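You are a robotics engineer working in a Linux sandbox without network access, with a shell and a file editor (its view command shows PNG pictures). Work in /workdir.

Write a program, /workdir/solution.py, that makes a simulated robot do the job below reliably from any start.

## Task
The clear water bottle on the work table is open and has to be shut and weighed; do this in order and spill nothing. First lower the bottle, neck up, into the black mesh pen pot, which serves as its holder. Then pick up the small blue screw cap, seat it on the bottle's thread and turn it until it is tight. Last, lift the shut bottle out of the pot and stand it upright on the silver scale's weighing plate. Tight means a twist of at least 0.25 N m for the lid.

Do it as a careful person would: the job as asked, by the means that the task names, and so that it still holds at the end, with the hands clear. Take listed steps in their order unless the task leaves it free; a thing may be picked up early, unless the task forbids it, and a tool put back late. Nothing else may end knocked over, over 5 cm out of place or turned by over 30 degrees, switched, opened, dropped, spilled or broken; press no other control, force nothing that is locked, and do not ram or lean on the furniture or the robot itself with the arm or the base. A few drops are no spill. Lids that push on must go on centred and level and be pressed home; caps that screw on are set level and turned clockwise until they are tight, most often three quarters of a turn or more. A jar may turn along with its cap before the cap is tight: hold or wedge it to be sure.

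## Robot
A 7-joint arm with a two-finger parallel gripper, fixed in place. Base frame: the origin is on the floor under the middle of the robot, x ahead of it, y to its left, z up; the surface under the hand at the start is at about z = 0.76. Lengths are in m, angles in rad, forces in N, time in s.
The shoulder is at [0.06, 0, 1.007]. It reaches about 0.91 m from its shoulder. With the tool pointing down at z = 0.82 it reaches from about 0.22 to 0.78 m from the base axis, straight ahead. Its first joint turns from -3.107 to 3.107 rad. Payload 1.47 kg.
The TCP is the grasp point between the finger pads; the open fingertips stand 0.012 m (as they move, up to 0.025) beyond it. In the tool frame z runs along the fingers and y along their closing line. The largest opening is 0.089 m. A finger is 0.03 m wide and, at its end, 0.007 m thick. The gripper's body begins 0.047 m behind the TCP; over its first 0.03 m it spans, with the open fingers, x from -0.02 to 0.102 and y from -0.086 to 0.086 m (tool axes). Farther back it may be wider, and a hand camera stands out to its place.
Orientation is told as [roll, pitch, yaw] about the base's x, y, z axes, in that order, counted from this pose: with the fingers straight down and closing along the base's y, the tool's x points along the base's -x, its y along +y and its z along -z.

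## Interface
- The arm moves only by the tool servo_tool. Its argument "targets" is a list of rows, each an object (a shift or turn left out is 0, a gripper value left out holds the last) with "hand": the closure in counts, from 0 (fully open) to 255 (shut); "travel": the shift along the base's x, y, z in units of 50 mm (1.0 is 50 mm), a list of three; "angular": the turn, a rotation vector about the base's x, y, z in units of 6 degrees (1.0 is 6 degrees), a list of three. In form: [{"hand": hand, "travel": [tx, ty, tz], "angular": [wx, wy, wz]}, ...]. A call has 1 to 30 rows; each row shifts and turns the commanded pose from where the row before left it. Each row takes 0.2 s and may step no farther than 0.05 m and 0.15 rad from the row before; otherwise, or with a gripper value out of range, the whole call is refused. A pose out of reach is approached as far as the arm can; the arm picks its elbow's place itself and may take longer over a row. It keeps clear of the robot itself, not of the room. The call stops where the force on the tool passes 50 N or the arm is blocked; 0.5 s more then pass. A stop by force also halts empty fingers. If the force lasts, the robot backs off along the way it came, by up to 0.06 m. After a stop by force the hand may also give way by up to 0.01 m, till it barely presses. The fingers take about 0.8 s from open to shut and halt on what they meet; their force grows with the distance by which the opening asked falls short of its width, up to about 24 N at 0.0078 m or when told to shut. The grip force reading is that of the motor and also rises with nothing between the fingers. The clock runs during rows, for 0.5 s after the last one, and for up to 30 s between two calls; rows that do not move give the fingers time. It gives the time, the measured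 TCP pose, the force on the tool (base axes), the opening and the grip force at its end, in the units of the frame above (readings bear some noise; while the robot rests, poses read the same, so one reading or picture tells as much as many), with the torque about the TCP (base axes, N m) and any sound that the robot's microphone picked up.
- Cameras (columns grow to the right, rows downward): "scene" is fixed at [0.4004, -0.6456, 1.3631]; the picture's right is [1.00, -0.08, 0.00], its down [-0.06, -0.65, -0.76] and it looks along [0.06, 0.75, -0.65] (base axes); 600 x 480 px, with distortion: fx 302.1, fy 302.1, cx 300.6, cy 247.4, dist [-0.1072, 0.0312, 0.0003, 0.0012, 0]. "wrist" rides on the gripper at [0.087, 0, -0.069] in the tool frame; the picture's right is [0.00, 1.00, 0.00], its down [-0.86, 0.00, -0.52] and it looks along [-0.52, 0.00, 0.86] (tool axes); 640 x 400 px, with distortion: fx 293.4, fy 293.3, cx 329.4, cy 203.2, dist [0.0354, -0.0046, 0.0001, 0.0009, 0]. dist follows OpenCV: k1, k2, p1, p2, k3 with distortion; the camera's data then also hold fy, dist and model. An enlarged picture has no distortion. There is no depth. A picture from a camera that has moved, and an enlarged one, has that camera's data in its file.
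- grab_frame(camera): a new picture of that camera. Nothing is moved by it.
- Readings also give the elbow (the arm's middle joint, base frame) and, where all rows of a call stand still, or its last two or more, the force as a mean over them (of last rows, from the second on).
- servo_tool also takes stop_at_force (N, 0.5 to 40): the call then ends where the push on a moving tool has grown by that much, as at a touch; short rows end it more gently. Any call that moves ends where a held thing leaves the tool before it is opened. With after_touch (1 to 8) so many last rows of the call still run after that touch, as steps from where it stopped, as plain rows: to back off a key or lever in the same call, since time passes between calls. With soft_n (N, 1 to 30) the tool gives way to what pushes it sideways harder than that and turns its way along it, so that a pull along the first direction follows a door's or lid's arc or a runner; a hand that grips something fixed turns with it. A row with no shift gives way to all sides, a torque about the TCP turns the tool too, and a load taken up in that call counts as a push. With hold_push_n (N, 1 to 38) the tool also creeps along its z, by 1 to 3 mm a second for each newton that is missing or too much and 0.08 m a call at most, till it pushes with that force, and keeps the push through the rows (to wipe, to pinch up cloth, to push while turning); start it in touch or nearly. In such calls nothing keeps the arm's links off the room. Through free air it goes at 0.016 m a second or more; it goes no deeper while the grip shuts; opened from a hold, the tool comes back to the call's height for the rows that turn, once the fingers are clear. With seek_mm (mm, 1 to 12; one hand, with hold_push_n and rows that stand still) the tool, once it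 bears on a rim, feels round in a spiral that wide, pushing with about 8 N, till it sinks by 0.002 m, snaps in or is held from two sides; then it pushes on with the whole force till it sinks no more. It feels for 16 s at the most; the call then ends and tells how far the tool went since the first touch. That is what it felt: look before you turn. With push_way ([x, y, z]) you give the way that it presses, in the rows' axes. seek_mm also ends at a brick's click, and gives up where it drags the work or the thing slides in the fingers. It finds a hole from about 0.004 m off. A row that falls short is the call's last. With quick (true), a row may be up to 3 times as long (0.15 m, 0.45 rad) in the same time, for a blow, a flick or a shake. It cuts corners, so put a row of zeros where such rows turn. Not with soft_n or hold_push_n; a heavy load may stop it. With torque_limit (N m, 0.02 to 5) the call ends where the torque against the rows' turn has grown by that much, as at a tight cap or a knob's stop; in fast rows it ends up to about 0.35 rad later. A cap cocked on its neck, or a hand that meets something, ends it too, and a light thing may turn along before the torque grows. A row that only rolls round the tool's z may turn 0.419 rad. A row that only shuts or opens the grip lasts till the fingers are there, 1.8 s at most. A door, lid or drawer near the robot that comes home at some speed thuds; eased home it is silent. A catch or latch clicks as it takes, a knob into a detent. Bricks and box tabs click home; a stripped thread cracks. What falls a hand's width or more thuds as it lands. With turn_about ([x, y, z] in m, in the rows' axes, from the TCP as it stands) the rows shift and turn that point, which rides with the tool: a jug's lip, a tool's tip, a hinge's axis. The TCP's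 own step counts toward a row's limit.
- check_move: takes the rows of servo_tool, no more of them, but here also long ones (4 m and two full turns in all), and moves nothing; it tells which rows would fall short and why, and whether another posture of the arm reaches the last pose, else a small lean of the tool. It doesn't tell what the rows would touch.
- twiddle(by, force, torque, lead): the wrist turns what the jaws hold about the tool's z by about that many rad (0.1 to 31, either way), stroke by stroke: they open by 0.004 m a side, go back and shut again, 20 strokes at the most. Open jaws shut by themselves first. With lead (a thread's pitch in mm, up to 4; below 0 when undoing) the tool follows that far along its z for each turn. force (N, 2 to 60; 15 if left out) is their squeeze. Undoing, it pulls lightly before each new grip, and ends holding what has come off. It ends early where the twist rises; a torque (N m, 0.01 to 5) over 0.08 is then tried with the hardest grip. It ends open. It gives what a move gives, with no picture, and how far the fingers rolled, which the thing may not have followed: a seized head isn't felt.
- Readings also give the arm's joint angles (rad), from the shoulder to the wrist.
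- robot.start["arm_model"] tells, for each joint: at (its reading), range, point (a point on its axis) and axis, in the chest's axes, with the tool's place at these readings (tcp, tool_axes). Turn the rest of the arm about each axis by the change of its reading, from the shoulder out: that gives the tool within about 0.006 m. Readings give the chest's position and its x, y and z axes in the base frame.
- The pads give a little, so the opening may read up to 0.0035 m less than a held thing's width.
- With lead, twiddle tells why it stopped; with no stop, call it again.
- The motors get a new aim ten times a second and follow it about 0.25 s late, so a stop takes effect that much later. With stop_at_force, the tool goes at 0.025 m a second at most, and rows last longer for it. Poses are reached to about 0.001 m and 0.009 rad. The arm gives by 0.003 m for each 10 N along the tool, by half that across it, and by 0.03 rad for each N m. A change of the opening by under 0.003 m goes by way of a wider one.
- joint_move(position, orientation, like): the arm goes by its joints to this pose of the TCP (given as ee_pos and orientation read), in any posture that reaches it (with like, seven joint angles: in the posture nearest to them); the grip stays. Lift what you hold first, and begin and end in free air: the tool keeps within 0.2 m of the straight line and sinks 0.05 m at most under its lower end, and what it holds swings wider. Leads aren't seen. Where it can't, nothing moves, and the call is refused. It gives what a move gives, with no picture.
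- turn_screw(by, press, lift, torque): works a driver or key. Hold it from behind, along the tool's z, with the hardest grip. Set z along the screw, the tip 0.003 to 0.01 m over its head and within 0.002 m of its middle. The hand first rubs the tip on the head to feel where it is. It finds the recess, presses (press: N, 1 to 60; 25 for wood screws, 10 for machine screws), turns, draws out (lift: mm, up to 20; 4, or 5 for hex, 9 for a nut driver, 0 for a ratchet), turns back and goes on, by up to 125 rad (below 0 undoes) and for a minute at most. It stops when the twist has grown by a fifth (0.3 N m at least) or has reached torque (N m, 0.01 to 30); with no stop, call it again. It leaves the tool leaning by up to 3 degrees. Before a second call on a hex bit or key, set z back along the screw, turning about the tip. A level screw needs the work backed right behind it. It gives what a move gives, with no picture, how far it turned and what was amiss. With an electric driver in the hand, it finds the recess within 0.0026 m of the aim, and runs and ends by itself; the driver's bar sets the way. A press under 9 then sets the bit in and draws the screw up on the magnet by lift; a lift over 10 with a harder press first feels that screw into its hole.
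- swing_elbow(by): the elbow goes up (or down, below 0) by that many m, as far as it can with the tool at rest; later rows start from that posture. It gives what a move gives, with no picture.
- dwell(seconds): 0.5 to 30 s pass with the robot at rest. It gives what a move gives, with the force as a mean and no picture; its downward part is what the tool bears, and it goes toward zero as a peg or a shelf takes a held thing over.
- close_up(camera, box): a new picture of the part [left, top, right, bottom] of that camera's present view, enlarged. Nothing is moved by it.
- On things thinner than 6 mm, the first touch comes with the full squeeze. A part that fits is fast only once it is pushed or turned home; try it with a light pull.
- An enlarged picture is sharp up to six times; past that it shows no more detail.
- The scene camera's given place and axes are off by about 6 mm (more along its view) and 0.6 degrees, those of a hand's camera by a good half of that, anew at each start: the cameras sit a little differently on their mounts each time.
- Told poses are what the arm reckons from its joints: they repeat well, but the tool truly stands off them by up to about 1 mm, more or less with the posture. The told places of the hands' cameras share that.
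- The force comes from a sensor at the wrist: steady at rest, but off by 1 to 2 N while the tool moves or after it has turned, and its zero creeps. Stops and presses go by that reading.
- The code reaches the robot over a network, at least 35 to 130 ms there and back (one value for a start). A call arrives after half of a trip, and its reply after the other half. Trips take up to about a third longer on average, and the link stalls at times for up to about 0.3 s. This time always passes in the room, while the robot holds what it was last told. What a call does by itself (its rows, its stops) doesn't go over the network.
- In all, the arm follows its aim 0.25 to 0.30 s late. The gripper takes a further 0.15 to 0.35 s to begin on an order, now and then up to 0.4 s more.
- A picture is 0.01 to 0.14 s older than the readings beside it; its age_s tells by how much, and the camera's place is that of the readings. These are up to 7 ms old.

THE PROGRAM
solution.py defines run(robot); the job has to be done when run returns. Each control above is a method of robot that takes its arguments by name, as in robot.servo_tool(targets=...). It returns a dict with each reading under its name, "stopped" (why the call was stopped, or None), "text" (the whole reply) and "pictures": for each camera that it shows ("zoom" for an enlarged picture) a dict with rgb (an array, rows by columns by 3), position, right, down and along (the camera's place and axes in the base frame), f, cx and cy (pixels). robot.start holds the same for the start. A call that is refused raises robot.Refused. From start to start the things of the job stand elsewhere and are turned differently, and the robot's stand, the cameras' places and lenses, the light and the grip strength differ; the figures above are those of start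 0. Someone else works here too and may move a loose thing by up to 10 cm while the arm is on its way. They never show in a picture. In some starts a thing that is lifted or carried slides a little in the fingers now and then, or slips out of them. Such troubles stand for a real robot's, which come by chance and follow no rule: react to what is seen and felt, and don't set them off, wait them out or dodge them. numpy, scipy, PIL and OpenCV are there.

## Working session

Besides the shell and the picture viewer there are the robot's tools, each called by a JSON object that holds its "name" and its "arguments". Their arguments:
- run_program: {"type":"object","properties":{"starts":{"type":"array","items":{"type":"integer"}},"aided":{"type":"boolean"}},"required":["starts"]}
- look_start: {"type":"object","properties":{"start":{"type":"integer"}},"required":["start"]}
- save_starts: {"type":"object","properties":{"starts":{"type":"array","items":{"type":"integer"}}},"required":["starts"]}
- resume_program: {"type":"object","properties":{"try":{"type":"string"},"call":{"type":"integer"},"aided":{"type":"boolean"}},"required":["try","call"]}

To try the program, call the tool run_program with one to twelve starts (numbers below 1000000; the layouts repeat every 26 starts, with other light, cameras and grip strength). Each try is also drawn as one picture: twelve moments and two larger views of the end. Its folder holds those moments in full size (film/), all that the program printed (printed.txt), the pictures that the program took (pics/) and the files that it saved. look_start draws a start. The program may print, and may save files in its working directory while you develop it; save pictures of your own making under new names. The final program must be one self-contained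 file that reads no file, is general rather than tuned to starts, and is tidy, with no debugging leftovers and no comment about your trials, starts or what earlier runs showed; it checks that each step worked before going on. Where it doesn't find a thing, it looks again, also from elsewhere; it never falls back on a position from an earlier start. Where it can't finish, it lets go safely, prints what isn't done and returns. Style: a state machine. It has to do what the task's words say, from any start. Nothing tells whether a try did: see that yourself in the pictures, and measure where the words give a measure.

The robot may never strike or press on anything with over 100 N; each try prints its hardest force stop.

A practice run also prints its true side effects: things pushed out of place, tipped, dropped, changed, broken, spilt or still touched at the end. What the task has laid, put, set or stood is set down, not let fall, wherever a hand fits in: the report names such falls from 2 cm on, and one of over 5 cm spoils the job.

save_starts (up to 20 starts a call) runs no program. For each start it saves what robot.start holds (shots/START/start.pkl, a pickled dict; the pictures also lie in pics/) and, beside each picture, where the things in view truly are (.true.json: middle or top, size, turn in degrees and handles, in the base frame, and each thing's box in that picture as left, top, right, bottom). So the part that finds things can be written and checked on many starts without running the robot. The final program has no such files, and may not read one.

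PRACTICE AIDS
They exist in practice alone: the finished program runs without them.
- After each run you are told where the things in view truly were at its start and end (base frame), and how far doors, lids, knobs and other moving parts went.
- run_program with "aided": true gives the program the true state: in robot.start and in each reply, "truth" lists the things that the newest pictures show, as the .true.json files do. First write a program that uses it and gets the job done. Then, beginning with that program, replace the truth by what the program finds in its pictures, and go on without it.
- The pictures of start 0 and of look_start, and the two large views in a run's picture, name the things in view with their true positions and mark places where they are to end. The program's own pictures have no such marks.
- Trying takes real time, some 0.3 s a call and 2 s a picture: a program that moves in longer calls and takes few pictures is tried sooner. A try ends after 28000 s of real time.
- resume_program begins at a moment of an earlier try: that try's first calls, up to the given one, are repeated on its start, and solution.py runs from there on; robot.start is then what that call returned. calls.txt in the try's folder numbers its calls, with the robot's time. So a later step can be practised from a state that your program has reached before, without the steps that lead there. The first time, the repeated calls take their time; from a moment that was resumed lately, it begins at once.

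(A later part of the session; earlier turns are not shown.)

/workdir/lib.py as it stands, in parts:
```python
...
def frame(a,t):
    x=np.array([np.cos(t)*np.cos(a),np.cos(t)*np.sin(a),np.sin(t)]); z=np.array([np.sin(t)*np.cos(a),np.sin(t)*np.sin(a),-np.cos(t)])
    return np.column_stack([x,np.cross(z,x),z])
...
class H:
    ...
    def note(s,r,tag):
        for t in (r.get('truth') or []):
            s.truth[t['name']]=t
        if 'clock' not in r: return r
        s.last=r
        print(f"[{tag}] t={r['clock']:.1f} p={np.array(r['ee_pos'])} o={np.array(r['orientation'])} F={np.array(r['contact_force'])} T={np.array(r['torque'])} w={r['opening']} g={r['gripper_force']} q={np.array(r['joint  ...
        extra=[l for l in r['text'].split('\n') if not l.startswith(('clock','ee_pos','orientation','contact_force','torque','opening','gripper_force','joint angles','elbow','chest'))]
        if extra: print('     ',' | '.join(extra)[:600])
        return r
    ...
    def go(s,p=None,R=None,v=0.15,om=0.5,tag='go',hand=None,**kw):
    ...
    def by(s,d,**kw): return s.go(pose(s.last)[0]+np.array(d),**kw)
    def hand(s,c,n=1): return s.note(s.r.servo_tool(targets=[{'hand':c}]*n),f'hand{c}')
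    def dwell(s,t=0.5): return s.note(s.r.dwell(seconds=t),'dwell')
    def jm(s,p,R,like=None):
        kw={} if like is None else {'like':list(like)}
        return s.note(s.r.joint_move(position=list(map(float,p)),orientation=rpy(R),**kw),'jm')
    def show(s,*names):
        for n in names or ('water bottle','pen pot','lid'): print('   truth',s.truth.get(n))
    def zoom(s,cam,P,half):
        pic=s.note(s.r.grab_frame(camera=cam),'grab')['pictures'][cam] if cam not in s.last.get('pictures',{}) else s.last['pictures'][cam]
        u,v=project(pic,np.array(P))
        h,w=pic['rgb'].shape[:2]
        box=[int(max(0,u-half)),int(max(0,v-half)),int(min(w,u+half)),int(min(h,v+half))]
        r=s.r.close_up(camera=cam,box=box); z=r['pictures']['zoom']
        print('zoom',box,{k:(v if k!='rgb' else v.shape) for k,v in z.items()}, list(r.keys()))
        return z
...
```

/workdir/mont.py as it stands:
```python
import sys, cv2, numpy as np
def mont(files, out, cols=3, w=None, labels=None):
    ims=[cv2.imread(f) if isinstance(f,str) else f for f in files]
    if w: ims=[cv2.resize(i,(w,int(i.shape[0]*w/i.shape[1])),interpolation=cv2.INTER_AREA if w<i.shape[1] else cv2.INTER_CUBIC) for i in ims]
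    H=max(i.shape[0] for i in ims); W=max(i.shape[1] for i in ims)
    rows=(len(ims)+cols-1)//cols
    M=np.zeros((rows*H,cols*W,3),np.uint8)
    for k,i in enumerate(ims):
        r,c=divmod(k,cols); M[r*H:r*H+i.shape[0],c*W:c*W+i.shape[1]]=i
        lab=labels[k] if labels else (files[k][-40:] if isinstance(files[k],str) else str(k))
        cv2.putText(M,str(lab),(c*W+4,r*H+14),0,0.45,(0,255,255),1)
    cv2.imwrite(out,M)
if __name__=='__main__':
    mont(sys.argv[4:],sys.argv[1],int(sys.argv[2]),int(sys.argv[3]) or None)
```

View /workdir/v/m1.png

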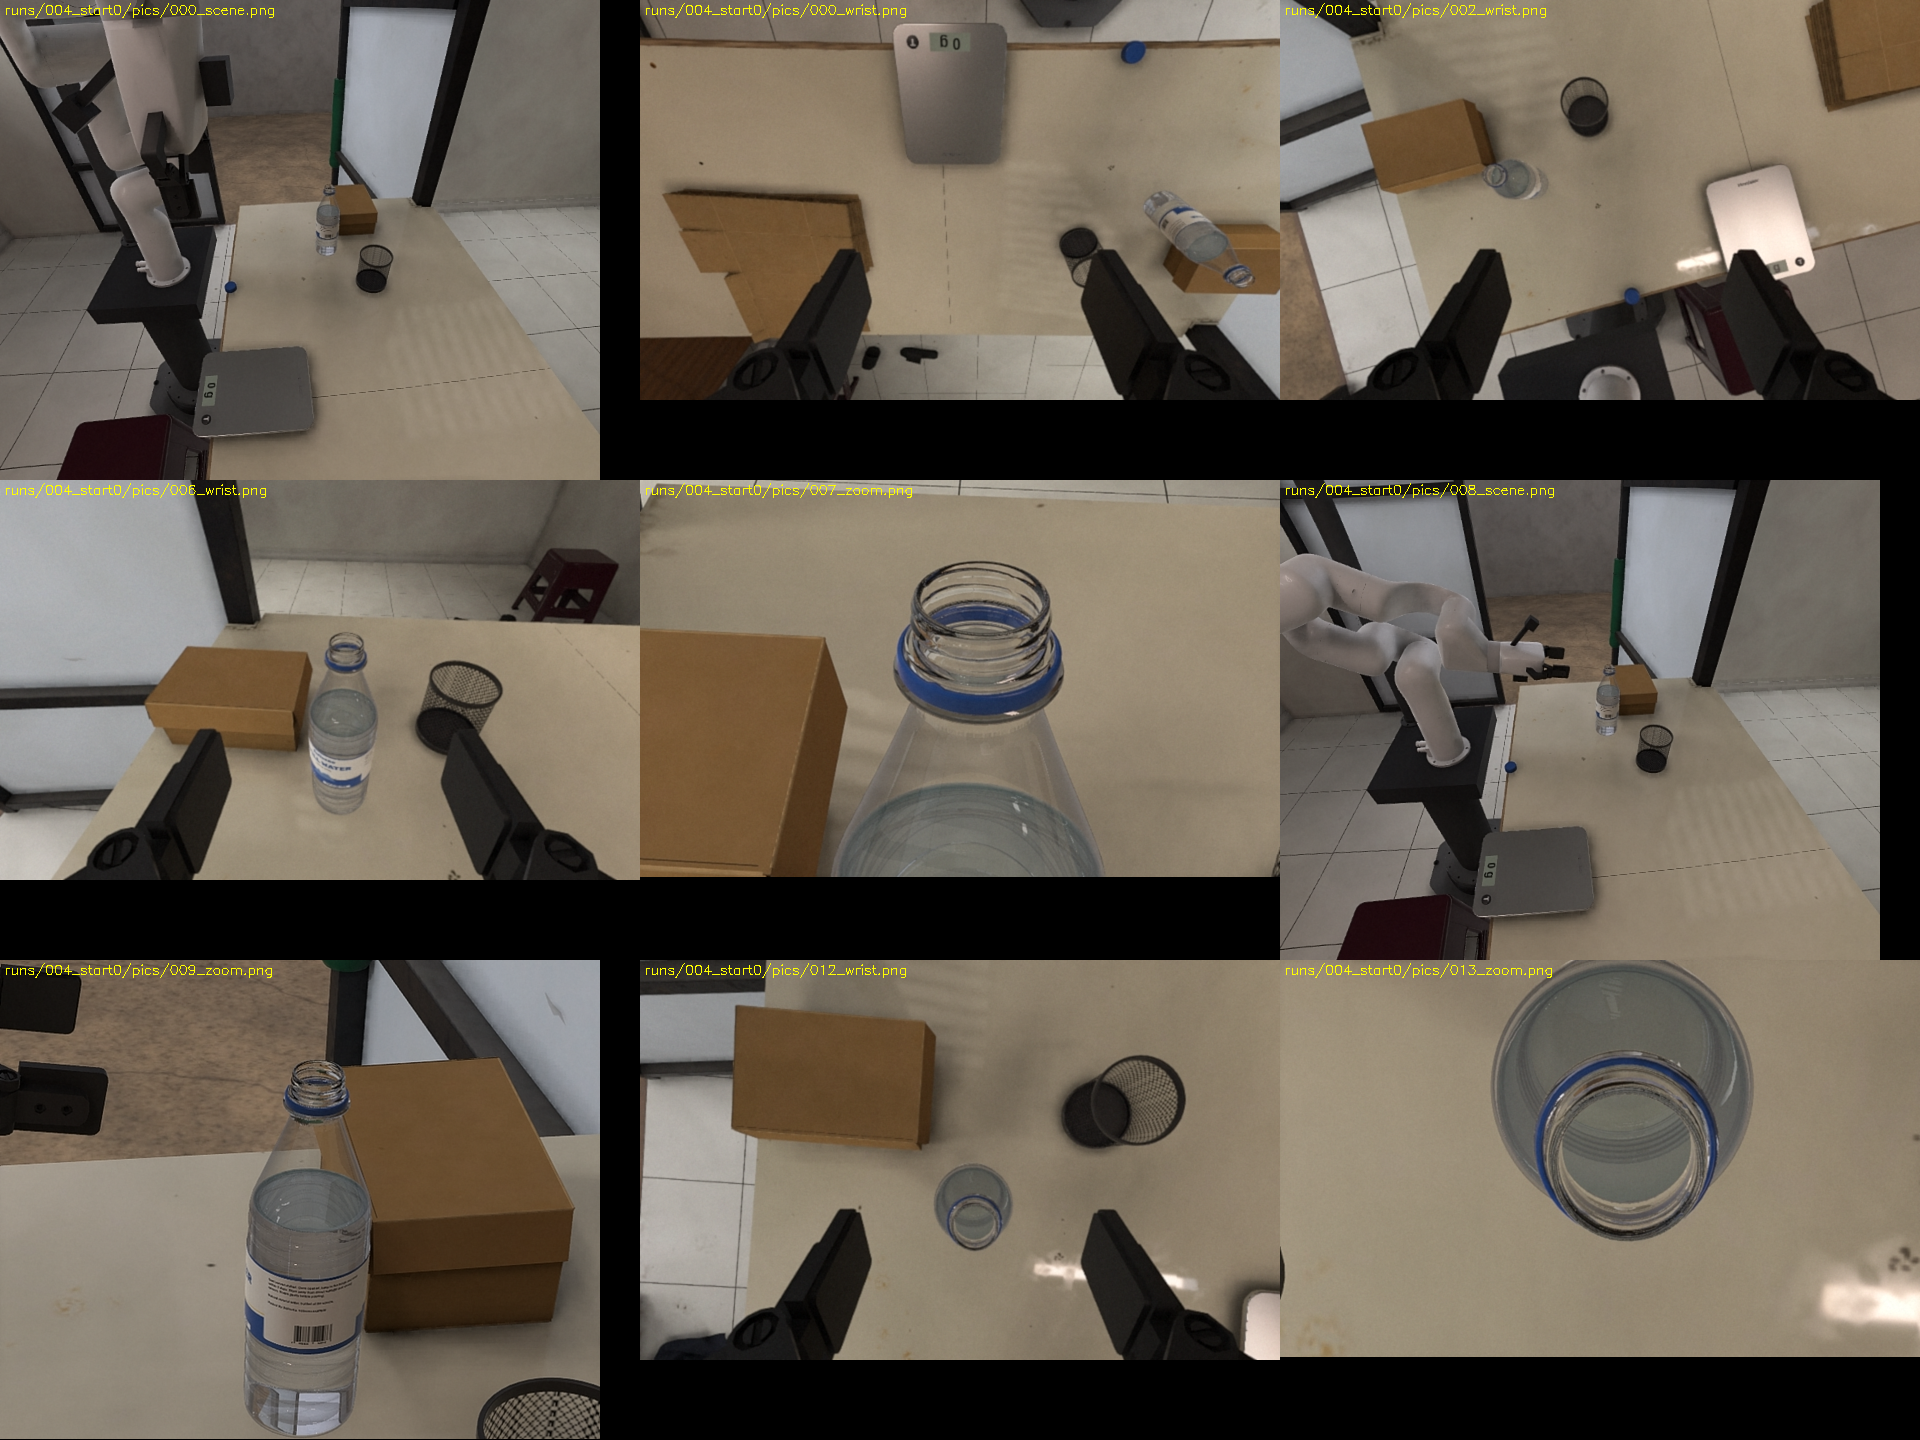

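```bash
cd /workdir; cat > e2.py <<'E'
def az(P): return np.arctan2(P[1],P[0]-.06)
def run(robot):
    h=H(robot)
    B=np.array([0.528,0.033,0]); P=np.array([0.628,-0.111,0]); C=np.array([0.255,-0.1,0]); Z=np.array([0,0,1.])
    t=np.radians(20)
    h.jm(B+Z*1.06,frame(az(B),t),like=[0,0,0,1.5,0,1.2,0])
    h.go(B+Z*0.962,frame(az(B),t),v=0.08); h.go(B+Z*0.962,frame(az(B),t)); h.dwell()
    h.hand(150);h.hand(255); h.dwell()
    h.zoom('wrist',B+Z*0.96,100); h.zoom('scene',B+Z*0.96,40)
    h.by([0,0,0.01],v=0.03); h.dwell()
    h.by([0,0,0.11],v=0.08); h.dwell(); h.zoom('wrist',B+Z*1.08,100); h.show()
    h.go(P+Z*1.082,frame(az(P),t),v=0.08);h.go(P+Z*1.082,frame(az(P),t)); h.dwell(); h.zoom('scene',P+Z*0.95,70); h.zoom('wrist',P+Z*0.86,100); h.show()
    h.go(P+Z*0.955,v=0.03,stop_at_force=3); h.dwell()
    h.zoom('scene',P+Z*0.85,60); h.show()
    h.hand(150); h.hand(0)
    h.by([0,0,0.06]); h.zoom('wrist',P+Z*0.96,60); h.show()
    h.go(C+Z*1.04+[.08,0,0],frame(az(C),0))
    h.go(C+Z*0.83,frame(az(C),0),hand=100)
    h.zoom('wrist',C+Z*0.77,60); h.show()
    h.go(C+Z*0.79,frame(az(C),0),v=0.05)
    h.hand(255); h.hand(100)
E
cat lib.py e2.py > solution.py
```

```text
(no output)
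```

{"name": "run_program", "arguments": {"starts": [0], "aided": true}}

```text
start 0: the program ran to its end; ended at 39 s after 40 calls; force stops 0; side effects: water was dropped, not set down; water bottle was let fall 7 cm into its place; picture: runs/005_start0/film.png
truly, at the start (base frame, m): water bottle middle [0.528, 0.033, 0.866], turned -120.0 degrees; pen pot middle [0.628, -0.111, 0.809], turned -57.0 degrees; kitchen scale pan top [0.343, -0.38, 0.778], turned -90.0 degrees; kitchen scale middle [0.325, -0.38, 0.769], turned -90.0 degrees; kitchen scale tare button middle [0.239, -0.435, 0.779], slid to -0.0 (shut 0.0, open 0.002)
truly, at the end (base frame, m): water bottle middle [0.628, -0.099, 0.87], turned -150.0 degrees; pen pot middle [0.631, -0.099, 0.809], turned -54.0 degrees; kitchen scale pan top [0.343, -0.38, 0.778], turned -90.0 degrees; lid middle [0.255, -0.1, 0.766], turned -90.0 degrees; kitchen scale middle [0.325, -0.38, 0.769], turned -90.0 degrees; kitchen scale tare button middle [0.239, -0.435, 0.779], slid to -0.0 (shut 0.0, open 0.002); kraft box right lid flap middle [0.634, 0.087, 0.827], turned to 77.0 degrees (shut 90.0, open 0.0); kraft box lid lip middle [0.572, 0.18, 0.824], turned to 79.0 degrees (shut 90.0, open 0.0); kraft box right side wall middle [0.635, 0.094, 0.801], turned to 90.0 degrees (shut 90.0, open 0.0); kraft box front wall middle [0.578, 0.18, 0.801], turned to 90.5 degrees (shut 90.0, open 0.0)
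truly, parts that move: kitchen scale tare button slides from 0 (shut) to 2 (open) mm: -0 at the start, -0 to -0 on the way, -0 at the end; kraft box right lid flap turns from 90 (shut) to 0 (open) degrees: 77 at the start, 77 to 77 on the way, 77 at the end; kraft box lid lip turns from 90 (shut) to 0 (open) degrees: 79 at the start, 79 to 79 on the way, 79 at the end; kraft box lid turns from 90 (shut) to 0 (open) degrees: 90.6 at the start, 90.6 to 90.6 on the way, 90.6 at the end; kraft box right side wall turns from 90 (shut) to 0 (open) degrees: 90 at the start, 90 to 90 on the way, 90 at the end; kraft box front wall turns from 90 (shut) to 0 (open) degrees: 90.5 at the start, 90.5 to 90.5 on the way, 90.5 at the end; kraft box left lid flap turns from 90 (shut) to 0 (open) degrees: 77 at the start, 77 to 77 on the way, 77 at the end; kraft box right lip tab turns from 90 (shut) to 0 (open) degrees: 90 at the start, 90 to 90 on the way, 90 at the end
7], 'size': [0.064, 0.064, 0.213], 'yaw': -150.0, 'tilt': 0, 'foot_top_z': [0.764, 0.977]}
   truth {'name': 'pen pot', 'centre': [0.631, -0.099, 0.809], 'size': [0.08, 0.08, 0.098], 'yaw': -54.0, 'tilt': 0, 'foot_top_z': [0.76, 0.858]}
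   truth {'name': 'lid', 'centre': [0.255, -0.1, 0.766], 'size': [0.032, 0.032, 0.013], 'yaw': -90.0, 'tilt': 0, 'foot_top_z': [0.76, 0.773]}
[go] t=32.2 p=[ 0.3353 -0.1003  1.0392] o=[-0.005  0.009  2.661] F=[ 0.  -0.2  0.3] T=[ 0.02 -0.01  0.  ] w=0.0887 g=0.1 q=[-0.173 -0.66  -0.134  2.407 -0.08   1.381  0.216] stop=None
      joints allow a turn about the tool's z of: [4.363, -4.712]
[go] t=34.4 p=[ 0.2553 -0.1007  0.8305] o=[ 0.005 -0.006  2.669] F=[-0.2 -0.1 -0.1] T=[ 0.02 -0.04  0.  ] w=0.0541 g=0.0 q=[-0.297 -0.733 -0.237  3.061 -0.223  0.817  0.154] stop=None
      joints allow a turn about the tool's z of: [3.316, -3.84]
zoom [266, 158, 386, 278] {'position': array([ 0.3329, -0.1407,  0.8984]), 'right': array([-0.4543, -0.8908,  0.0054]), 'down': array([-0.7583,  0.3899,  0.5225]), 'along': array([-0.4676,  0.2333, -0.8526]), 'f': 971.8, 'cx': 331.2, 'cy': 149.5, 'age_s': 0.053, 'rgb': (397, 640, 3)} ['stopped', 'text', '3.31 times; it has an f, cx and cy of its own', 'truth', 'pictures']
   truth {'name': 'water bottle', 'centre': [0.628, -0.099, 0.87], 'size': [0.064, 0.064, 0.213], 'yaw': -150.0, 'tilt': 0, 'foot_top_z': [0.764, 0.977]}
   truth {'name': 'pen pot', 'centre': [0.631, -0.099, 0.809], 'size': [0.08, 0.08, 0.098], 'yaw': -54.0, 'tilt': 0, 'foot_top_z': [0.76, 0.858]}
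   truth {'name': 'lid', 'centre': [0.255, -0.1, 0.766], 'size': [0.032, 0.032, 0.013], 'yaw': -90.0, 'tilt': 0, 'foot_top_z': [0.76, 0.773]}
[go] t=36.2 p=[ 0.2551 -0.0996  0.7896] o=[ 0.002 -0.002  2.67 ] F=[0. 0. 0.] T=[0.   0.   0.01] w=0.0541 g=0.1 q=[-0.304 -0.543 -0.257  3.112 -0.248  0.572  0.157] stop=None
      joints allow a turn about the tool's z of: [3.316, -3.84]
[hand255] t=38.1 p=[ 0.2552 -0.0997  0.7897] o=[0.002 0.    2.669] F=[ 0.2 -0.1  0.1] T=[0.01 0.02 0.01] w=0.0316 g=23.4 q=[-0.304 -0.543 -0.257  3.114 -0.25   0.571  0.157] stop=None
      mean force: [0.12, -0.05, -0.01] | joints allow a turn about the tool's z of: [3.316, -3.84]
[hand100] t=39.4 p=[ 0.2552 -0.0997  0.7898] o=[0.002 0.    2.669] F=[ 0.1  0.  -0.1] T=[-0.01  0.    0.01] w=0.0536 g=0.1 q=[-0.304 -0.543 -0.257  3.114 -0.25   0.571  0.157] stop=None
      mean force: [0.13, -0.03, -0.01] | joints allow a turn about the tool's z of: [3.316, -3.84]
```

```bash
cd /workdir; grep -v -e '^zoom' -e 'joints allow' -e "'lid'" runs/005_start0/printed.txt | cut -c1-230 | head -40; python3 mont.py v/m1.png 3 560 runs/005_start0/pics/*zoom.png
```

```text
[start] t=0.0 p=[ 0.306  -0.3474  1.202 ] o=[0. 0. 0.] F=[0. 0. 0.] T=[0. 0. 0.] w=0.0887 g=0.0 q=[-0.911 -0.077 -0.042  1.442 -0.003  1.777  2.19 ] stop=None
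[jm] t=3.3 p=[0.5281 0.0337 1.0604] o=[ 0.002  0.349 -3.068] F=[ 0.  -0.2  0.4] T=[0.05 0.   0.  ] w=0.0887 g=0.0 q=[ 0.061 -0.298  0.01   2.194  0.003  0.897 -0.003] stop=None
[go] t=5.3 p=[0.5281 0.0323 0.9616] o=[ 0.     0.348 -3.072] F=[ 0.4 -0.2  0.5] T=[0.04 0.06 0.01] w=0.0887 g=0.0 q=[ 0.059 -0.211  0.01   2.403  0.005  0.6   -0.005] stop=None
[go] t=6.1 p=[0.5279 0.0333 0.9623] o=[ 0.     0.349 -3.072] F=[ 0.2 -0.3  0.1] T=[0.05 0.02 0.01] w=0.0887 g=0.1 q=[ 0.059 -0.211  0.012  2.403  0.003  0.602 -0.002] stop=None
[dwell] t=7.2 p=[0.5277 0.033  0.962 ] o=[ 0.     0.349 -3.072] F=[ 0.1 -0.4  0.5] T=[0.06 0.03 0.01] w=0.0887 g=0.0 q=[ 0.059 -0.211  0.01   2.405  0.005  0.6   -0.003] stop=None
      mean force: [0.21, -0.3, 0.34]
[hand150] t=9.0 p=[0.5278 0.033  0.962 ] o=[ 0.     0.349 -3.072] F=[ 0.2 -0.4  0.4] T=[0.07 0.03 0.02] w=0.0367 g=0.1 q=[ 0.059 -0.211  0.01   2.405  0.005  0.6   -0.003] stop=None
[hand255] t=10.6 p=[0.5277 0.0329 0.9623] o=[ 0.     0.349 -3.072] F=[ 0.  -0.8  1.1] T=[0.06 0.04 0.01] w=0.0313 g=23.6 q=[ 0.059 -0.213  0.01   2.403  0.005  0.6   -0.003] stop=None
[dwell] t=11.6 p=[0.5277 0.0329 0.9623] o=[ 0.     0.349 -3.072] F=[ 0.1 -0.7  1.6] T=[0.05 0.05 0.01] w=0.0313 g=23.6 q=[ 0.059 -0.213  0.01   2.405  0.005  0.6   -0.003] stop=None
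      mean force: [0.04, -0.71, 1.41]
[go] t=12.9 p=[0.5279 0.0327 0.9697] o=[ 0.     0.346 -3.072] F=[ 0.1 -0.2 -4. ] T=[0.04 0.02 0.  ] w=0.0269 g=23.7 q=[ 0.059 -0.222  0.01   2.388  0.003  0.628 -0.003] stop=None
[dwell] t=14.0 p=[0.5284 0.0327 0.9706] o=[ 0.     0.348 -3.072] F=[ 0.1 -0.1 -3.9] T=[ 0.01  0.02 -0.02] w=0.0269 g=24.6 q=[ 0.059 -0.222  0.01   2.388  0.003  0.628 -0.003] stop=None
      mean force: [0.23, -0.11, -3.9]
[go] t=16.0 p=[0.5279 0.0327 1.0825] o=[ 0.     0.348 -3.072] F=[ 0.1 -0.1 -4. ] T=[ 0.02  0.03 -0.01] w=0.0272 g=23.8 q=[ 0.058 -0.304  0.01   2.136  0.005  0.962 -0.003] stop=None
[dwell] t=17.0 p=[0.5281 0.0328 1.0821] o=[ 0.     0.348 -3.072] F=[ 0.2 -0.3 -3.8] T=[0.05 0.05 0.  ] w=0.0272 g=24.3 q=[ 0.058 -0.304  0.01   2.138  0.005  0.96  -0.003] stop=None
      mean force: [0.15, -0.28, -3.84]
   truth {'name': 'water bottle', 'centre': [0.531, 0.036, 0.979], 'size': [0.064, 0.064, 0.213], 'yaw': -124.0, 'tilt': 2, 'foot_top_z': [0.872, 1.087]}
   truth {'name': 'pen pot', 'centre': [0.628, -0.111, 0.809], 'size': [0.08, 0.08, 0.098], 'yaw': -57.0, 'tilt': 0, 'foot_top_z': [0.76, 0.858]}
[go] t=20.0 p=[ 0.6278 -0.1112  1.0815] o=[-0.002  0.353  2.949] F=[ 0.  -0.1 -3.7] T=[ 0.02  0.04 -0.01] w=0.0272 g=23.6 q=[-0.072  0.065 -0.126  1.756  0.014  0.97  -0.01 ] stop=None
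[go] t=20.8 p=[ 0.628 -0.111  1.082] o=[-0.002  0.353  2.949] F=[ 0.  -0.4 -3.6] T=[0.07 0.04 0.  ] w=0.0272 g=23.4 q=[-0.072  0.065 -0.126  1.754  0.014  0.972 -0.012] stop=None
[dwell] t=21.8 p=[ 0.628  -0.111   1.0819] o=[-0.002  0.353  2.949] F=[ 0.2 -0.4 -3.8] T=[0.06 0.05 0.01] w=0.0272 g=23.5 q=[-0.072  0.065 -0.126  1.754  0.014  0.972 -0.01 ] stop=None
      mean force: [0.08, -0.3, -3.8]
   truth {'name': 'water bottle', 'centre': [0.632, -0.109, 0.979], 'size': [0.064, 0.064, 0.213], 'yaw': -139.0, 'tilt': 2, 'foot_top_z': [0.872, 1.087]}
   truth {'name': 'pen pot', 'centre': [0.628, -0.111, 0.809], 'size': [0.08, 0.08, 0.098], 'yaw': -57.0, 'tilt': 0, 'foot_top_z': [0.76, 0.858]}
[go] t=24.1 p=[ 0.628  -0.111   1.0631] o=[0.002 0.342 2.951] F=[-0.1 -0.2 -3.1] T=[-0.06  0.09  0.  ] w=0.0272 g=24.2 q=[-0.072  0.075 -0.126  1.791  0.012  0.934 -0.01 ] stop=stopped in row 7: the force on the tool changed by as
[dwell] t=25.1 p=[ 0.6282 -0.1111  1.0633] o=[0.002 0.344 2.951] F=[-0.2 -0.4 -3.5] T=[-0.06  0.06  0.  ] w=0.0272 g=23.8 q=[-0.072  0.075 -0.126  1.791  0.012  0.934 -0.01 ] stop=None
      mean force: [-0.21, -0.31, -3.43]
   truth {'name': 'water bottle', 'centre': [0.632, -0.109, 0.961], 'size': [0.064, 0.064, 0.213], 'yaw': -139.0, 'tilt': 2, 'foot_top_z': [0.853, 1.069]}
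   truth {'name': 'pen pot', 'centre': [0.628, -0.111, 0.809], 'size': [0.08, 0.08, 0.098], 'yaw': -57.0, 'tilt': 0, 'foot_top_z': [0.76, 0.858]}
[hand150] t=26.4 p=[ 0.6285 -0.1099  1.0637] o=[0.002 0.344 2.951] F=[ 0.2  0.  -0.1] T=[-0.01  0.02  0.01] w=0.0372 g=0.1 q=[-0.072  0.073 -0.124  1.791  0.01   0.932 -0.009] stop=None
[hand0] t=28.1 p=[ 0.6284 -0.1102  1.0634] o=[0.002 0.344 2.951] F=[ 0.1  0.  -0.1] T=[ 0.    0.01 -0.01] w=0.0887 g=0.0 q=[-0.072  0.073 -0.126  1.792  0.012  0.932 -0.009] stop=None
[go] t=29.3 p=[ 0.6271 -0.1101  1.1234] o=[0.002 0.344 2.951] F=[ 0.1  0.  -0.2] T=[-0.01  0.01  0.  ] w=0.0887 g=0.0 q=[-0.073  0.073 -0.126  1.621  0.01   1.103 -0.009] stop=None
   truth {'name': 'water bottle', 'centre': [0.628, -0.099, 0.87], 'size': [0.064, 0.064, 0.213], 'yaw': -150.0, 'tilt': 0, 'foot_top_z': [0.764, 0.977]}
   truth {'name': 'pen pot', 'centre': [0.631, -0.099, 0.809], 'size': [0.08, 0.08, 0.098], 'yaw': -54.0, 'tilt': 0, 'foot_top_z': [0.76, 0.858]}
[go] t=32.2 p=[ 0.3353 -0.1003  1.0392] o=[-0.005  0.009  2.661] F=[ 0.  -0.2  0.3] T=[ 0.02 -0.01  0.  ] w=0.0887 g=0.1 q=[-0.173 -0.66  -0.134  2.407 -0.08   1.381  0.216] stop=None
[go] t=34.4 p=[ 0.2553 -0.1007  0.8305] o=[ 0.005 -0.006  2.669] F=[-0.2 -0.1 -0.1] T=[ 0.02 -0.04  0.  ] w=0.0541 g=0.0 q=[-0.297 -0.733 -0.237  3.061 -0.223  0.817  0.154] stop=None
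   truth {'name': 'water bottle', 'centre': [0.628, -0.099, 0.87], 'size': [0.064, 0.064, 0.213], 'yaw': -150.0, 'tilt': 0, 'foot_top_z': [0.764, 0.977]}
   truth {'name': 'pen pot', 'centre': [0.631, -0.099, 0.809], 'size': [0.08, 0.08, 0.098], 'yaw': -54.0, 'tilt': 0, 'foot_top_z': [0.76, 0.858]}
[go] t=36.2 p=[ 0.2551 -0.0996  0.7896] o=[ 0.002 -0.002  2.67 ] F=[0. 0. 0.] T=[0.   0.   0.01] w=0.0541 g=0.1 q=[-0.304 -0.543 -0.257  3.112 -0.248  0.572  0.157] stop=None
[hand255] t=38.1 p=[ 0.2552 -0.0997  0.7897] o=[0.002 0.    2.669] F=[ 0.2 -0.1  0.1] T=[0.01 0.02 0.01] w=0.0316 g=23.4 q=[-0.304 -0.543 -0.257  3.114 -0.25   0.571  0.157] stop=None
```

View /workdir/v/m1.png

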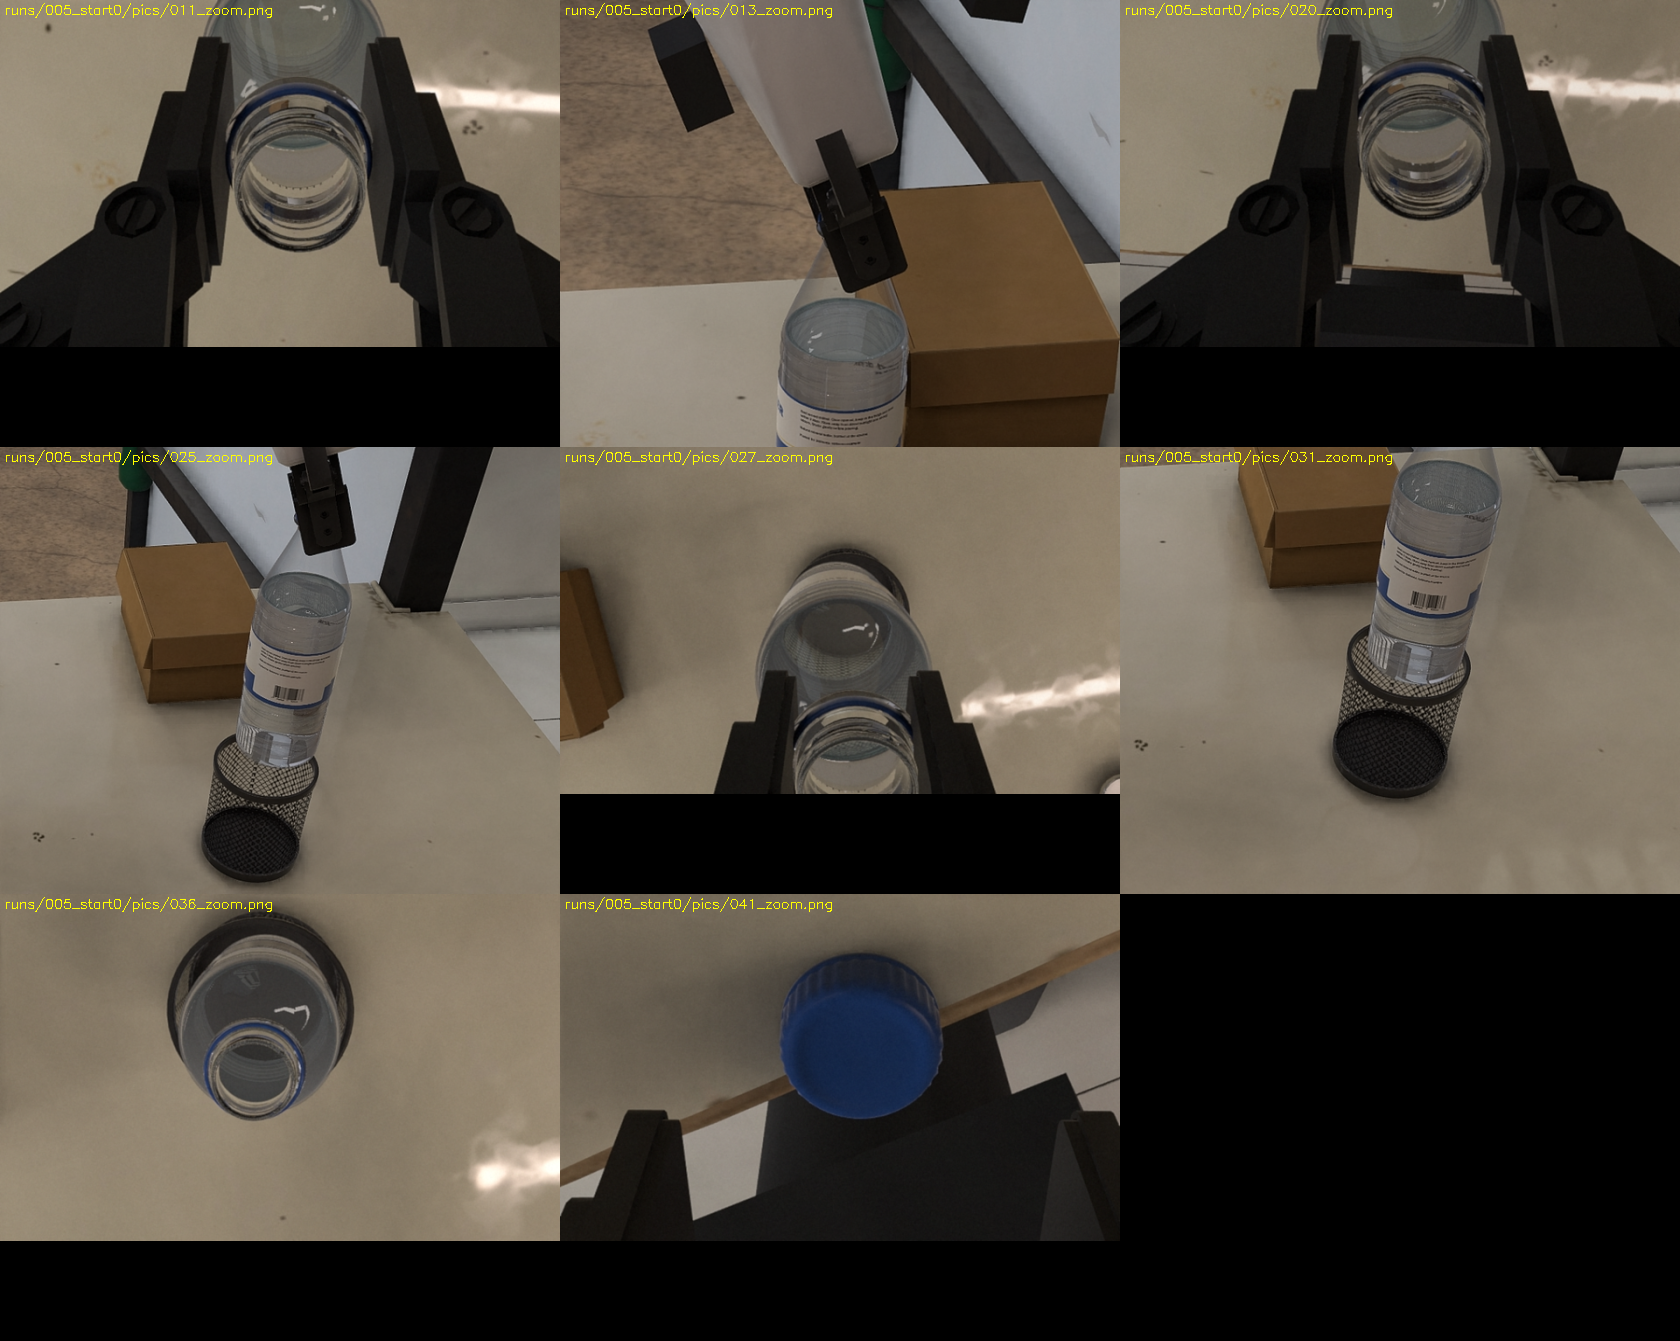

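```bash
cd /workdir; python3 - <<'E'
s=open('lib.py').read()
s=s.replace("'elbow','chest'))]","'elbow','chest','joints allow'))]")
s=s.replace("""print('zoom',box,{k:(v if k!='rgb' else v.shape) for k,v in z.items()}, list(r.keys()))""","s.note(r,'')")
s=s.replace("""print('   truth',s.truth.get(n))""","""t=s.truth.get(n); print('   truth',n,t and [t.get(k) for k in ('centre','yaw','tilt','foot_top_z')])""")
s=s.replace("""    def show(s,""","""    def peek(s):
        s.note(s.r.grab_frame(camera='wrist'),''); s.show()
    def show(s,""")
open('lib.py','w').write(s)
E
cat > e3.py <<'E'
def az(P): return np.arctan2(P[1],P[0]-.06)
def run(robot):
    h=H(robot)
    B=np.array([0.528,0.033,0]); P=np.array([0.628,-0.111,0]); C=np.array([0.255,-0.1,0]); Z=np.array([0,0,1.])
    t=np.radians(20)
    h.jm(B+Z*1.06,frame(az(B),t),like=[0,0,0,1.5,0,1.2,0])
    F=frame(az(B),t); G=B+Z*0.961-F[:,2]*0.012
    h.go(G,F,v=0.08,hand=100); h.go(G,F)
    h.hand(255); h.peek()
    h.by([0,0,0.01],v=0.03); h.peek()
    h.by([0,0,0.11],v=0.08); h.dwell(); h.zoom('wrist',B+Z*1.08,100); h.show()
    F=frame(az(P),t); G=P+Z*0.961-F[:,2]*0.012
    h.go(G+Z*0.12,F,v=0.08);h.go(G+Z*0.12,F); h.peek()
    h.go(G-Z*0.005,v=0.03,stop_at_force=5); h.dwell()
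    h.peek()
    if h.last['ee_pos'][2]>G[2]+.015: return
    h.hand(100)
    h.by([0,0,0.06]); h.peek()
    N=np.array(h.truth['water bottle']['centre'])*[1,1,0]
    h.go(C+Z*1.04+[.08,0,0],frame(az(C),0))
    h.go(C+Z*0.83,frame(az(C),0),hand=100)
    h.go(C+Z*0.787,frame(az(C),0),v=0.05); h.go(C+Z*0.787,frame(az(C),0))
    h.hand(255); h.zoom('wrist',C+Z*0.77,70)
    h.by([0,0,0.03],v=0.05); h.peek()
    h.go(C+Z*1.04+[.08,0,0])
    F=frame(az(N)+2.4,0)
    h.go(N+Z*1.04,F); h.go(N+Z*1.015,F); h.go(N+Z*1.015,F); h.zoom('wrist',N+Z*0.98,70); h.zoom('scene',N+Z*0.98,40); h.show()
    h.go(N+Z*0.98,v=0.01,stop_at_force=3); h.dwell(); h.zoom('scene',N+Z*0.98,40); h.show()
    for k in range(12):
        h.note(robot.servo_tool(targets=[{'angular':[0,0,-1.9]}]*2,hold_push_n=10,torque_limit=0.35),'turn'); h.peek()
        if h.last['stopped']: break
    h.zoom('scene',N+Z*0.98,40)
E
cat lib.py e3.py > solution.py
```

```text
(no output)
```

{"name": "run_program", "arguments": {"starts": [0], "aided": true}}

```text
start 0: the program ran to its end; ended at 66 s after 67 calls; force stops 0; side effects: water/cap is still touched; picture: runs/006_start0/film.png
truly, at the start (base frame, m): water bottle middle [0.528, 0.033, 0.866], turned -120.0 degrees; pen pot middle [0.628, -0.111, 0.809], turned -57.0 degrees; kitchen scale pan top [0.343, -0.38, 0.778], turned -90.0 degrees; kitchen scale middle [0.325, -0.38, 0.769], turned -90.0 degrees; kitchen scale tare button middle [0.239, -0.435, 0.779], slid to -0.0 (shut 0.0, open 0.002)
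truly, at the end (base frame, m): water bottle middle [0.631, -0.111, 0.87], turned -163.0 degrees; pen pot middle [0.628, -0.111, 0.809], turned -57.0 degrees; kitchen scale pan top [0.343, -0.38, 0.778], turned -90.0 degrees; lid middle [0.631, -0.111, 0.974], turned 151.0 degrees; kraft box right lid flap middle [0.634, 0.087, 0.827], turned to 77.0 degrees (shut 90.0, open 0.0); kraft box right lip tab middle [0.588, 0.092, 0.821], turned to 90.0 degrees (shut 90.0, open 0.0); kraft box right side wall middle [0.635, 0.094, 0.801], turned to 90.0 degrees (shut 90.0, open 0.0); kraft box right front flap middle [0.62, 0.095, 0.801], turned to 90.0 degrees (shut 90.0, open 0.0); kraft box right back flap middle [0.675, 0.096, 0.802], turned to 94.0 degrees (shut 90.0, open 0.0); kraft box lid middle [0.634, 0.18, 0.843], turned to 90.6 degrees (shut 90.0, open 0.0); kraft box lid lip middle [0.572, 0.18, 0.824], turned to 79.0 degrees (shut 90.0, open 0.0); kraft box front wall middle [0.578, 0.18, 0.801], turned to 90.5 degrees (shut 90.0, open 0.0); kraft box left lid flap middle [0.634, 0.272, 0.827], turned to 77.0 degrees (shut 90.0, open 0.0); kraft box left lip tab middle [0.588, 0.267, 0.821], turned to 90.0 degrees (shut 90.0, open 0.0)
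truly, parts that move: kitchen scale tare button slides from 0 (shut) to 2 (open) mm: -0 at the start, -0 to -0 on the way, -0 at the end; kraft box right lid flap turns from 90 (shut) to 0 (open) degrees: 77 at the start, 77 to 77 on the way, 77 at the end; kraft box lid lip turns from 90 (shut) to 0 (open) degrees: 79 at the start, 79 to 79 on the way, 79 at the end; kraft box lid turns from 90 (shut) to 0 (open) degrees: 90.6 at the start, 90.6 to 90.6 on the way, 90.6 at the end; kraft box right side wall turns from 90 (shut) to 0 (open) degrees: 90 at the start, 90 to 90 on the way, 90 at the end; kraft box front wall turns from 90 (shut) to 0 (open) degrees: 90.5 at the start, 90.5 to 90.5 on the way, 90.5 at the end; kraft box left lid flap turns from 90 (shut) to 0 (open) degrees: 77 at the start, 77 to 77 on the way, 77 at the end; kraft box right lip tab turns from 90 (shut) to 0 (open) degrees: 90 at the start, 90 to 90 on the way, 90 at the end
29, -0.111, 0.87], -139.0, 0, [0.764, 0.977]]
   truth pen pot [[0.628, -0.111, 0.809], -57.0, 0, [0.76, 0.858]]
   truth lid [[0.63, -0.111, 0.975], -73.0, 0, [0.969, 0.982]]
[turn] t=60.0 p=[ 0.6302 -0.1112  0.9953] o=[0.    0.007 2.562] F=[-0.3 -1.   9.3] T=[-0.25  0.13  0.03] w=0.0316 g=23.9 q=[ 0.26   0.414 -0.574  1.487  0.227  1.3    0.246] stop=None
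   truth water bottle [[0.63, -0.111, 0.87], -139.0, 0, [0.764, 0.977]]
   truth pen pot [[0.628, -0.111, 0.809], -57.0, 0, [0.76, 0.858]]
   truth lid [[0.63, -0.111, 0.975], -96.0, 0, [0.969, 0.982]]
[turn] t=61.1 p=[ 0.6299 -0.1115  0.9949] o=[-0.004  0.007  2.166] F=[-0.3 -0.3  9.2] T=[-0.14  0.07  0.03] w=0.0316 g=23.9 q=[ 0.3    0.422 -0.627  1.491  0.251  1.302  0.627] stop=None
   truth water bottle [[0.63, -0.111, 0.87], -139.0, 0, [0.764, 0.977]]
   truth pen pot [[0.628, -0.111, 0.809], -57.0, 0, [0.76, 0.858]]
   truth lid [[0.63, -0.111, 0.975], -118.0, 0, [0.968, 0.982]]
[turn] t=62.1 p=[ 0.6297 -0.111   0.9946] o=[-0.007  0.007  1.764] F=[-0.8 -0.6 10.2] T=[-0.12  0.28  0.03] w=0.0316 g=23.8 q=[ 0.342  0.435 -0.682  1.492  0.276  1.304  1.012] stop=None
   truth water bottle [[0.63, -0.11, 0.87], -139.0, 0, [0.764, 0.977]]
   truth pen pot [[0.628, -0.111, 0.809], -57.0, 0, [0.76, 0.858]]
   truth lid [[0.63, -0.11, 0.975], -141.0, 0, [0.968, 0.981]]
[turn] t=63.2 p=[ 0.6295 -0.1112  0.9944] o=[-0.009  0.     1.368] F=[-1.6 -0.2  9.8] T=[-0.04  0.31  0.03] w=0.0316 g=24.0 q=[ 0.38   0.45  -0.738  1.491  0.309  1.312  1.389] stop=None
   truth water bottle [[0.63, -0.11, 0.87], -139.0, 0, [0.764, 0.977]]
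   truth pen pot [[0.628, -0.111, 0.809], -57.0, 0, [0.76, 0.858]]
   truth lid [[0.63, -0.11, 0.974], -164.0, 0, [0.968, 0.981]]
[turn] t=64.3 p=[ 0.6296 -0.1109  0.9941] o=[-0.009 -0.001  0.974] F=[-1.6  0.  10.1] T=[0.07 0.26 0.09] w=0.0316 g=23.9 q=[ 0.421  0.468 -0.796  1.489  0.339  1.318  1.765] stop=None
   truth water bottle [[0.63, -0.11, 0.87], -140.0, 0, [0.764, 0.977]]
   truth pen pot [[0.628, -0.111, 0.809], -57.0, 0, [0.76, 0.858]]
   truth lid [[0.63, -0.11, 0.974], 173.0, 0, [0.968, 0.981]]
[turn] t=65.3 p=[ 0.6299 -0.1112  0.9941] o=[-0.011 -0.005  0.578] F=[-0.5  0.2  9.8] T=[0.01 0.05 0.1 ] w=0.0316 g=23.8 q=[ 0.463  0.489 -0.857  1.487  0.374  1.325  2.14 ] stop=None
   truth water bottle [[0.631, -0.111, 0.87], -163.0, 0, [0.764, 0.977]]
   truth pen pot [[0.628, -0.111, 0.809], -57.0, 0, [0.76, 0.858]]
   truth lid [[0.631, -0.111, 0.974], 151.0, 0, [0.968, 0.981]]
```

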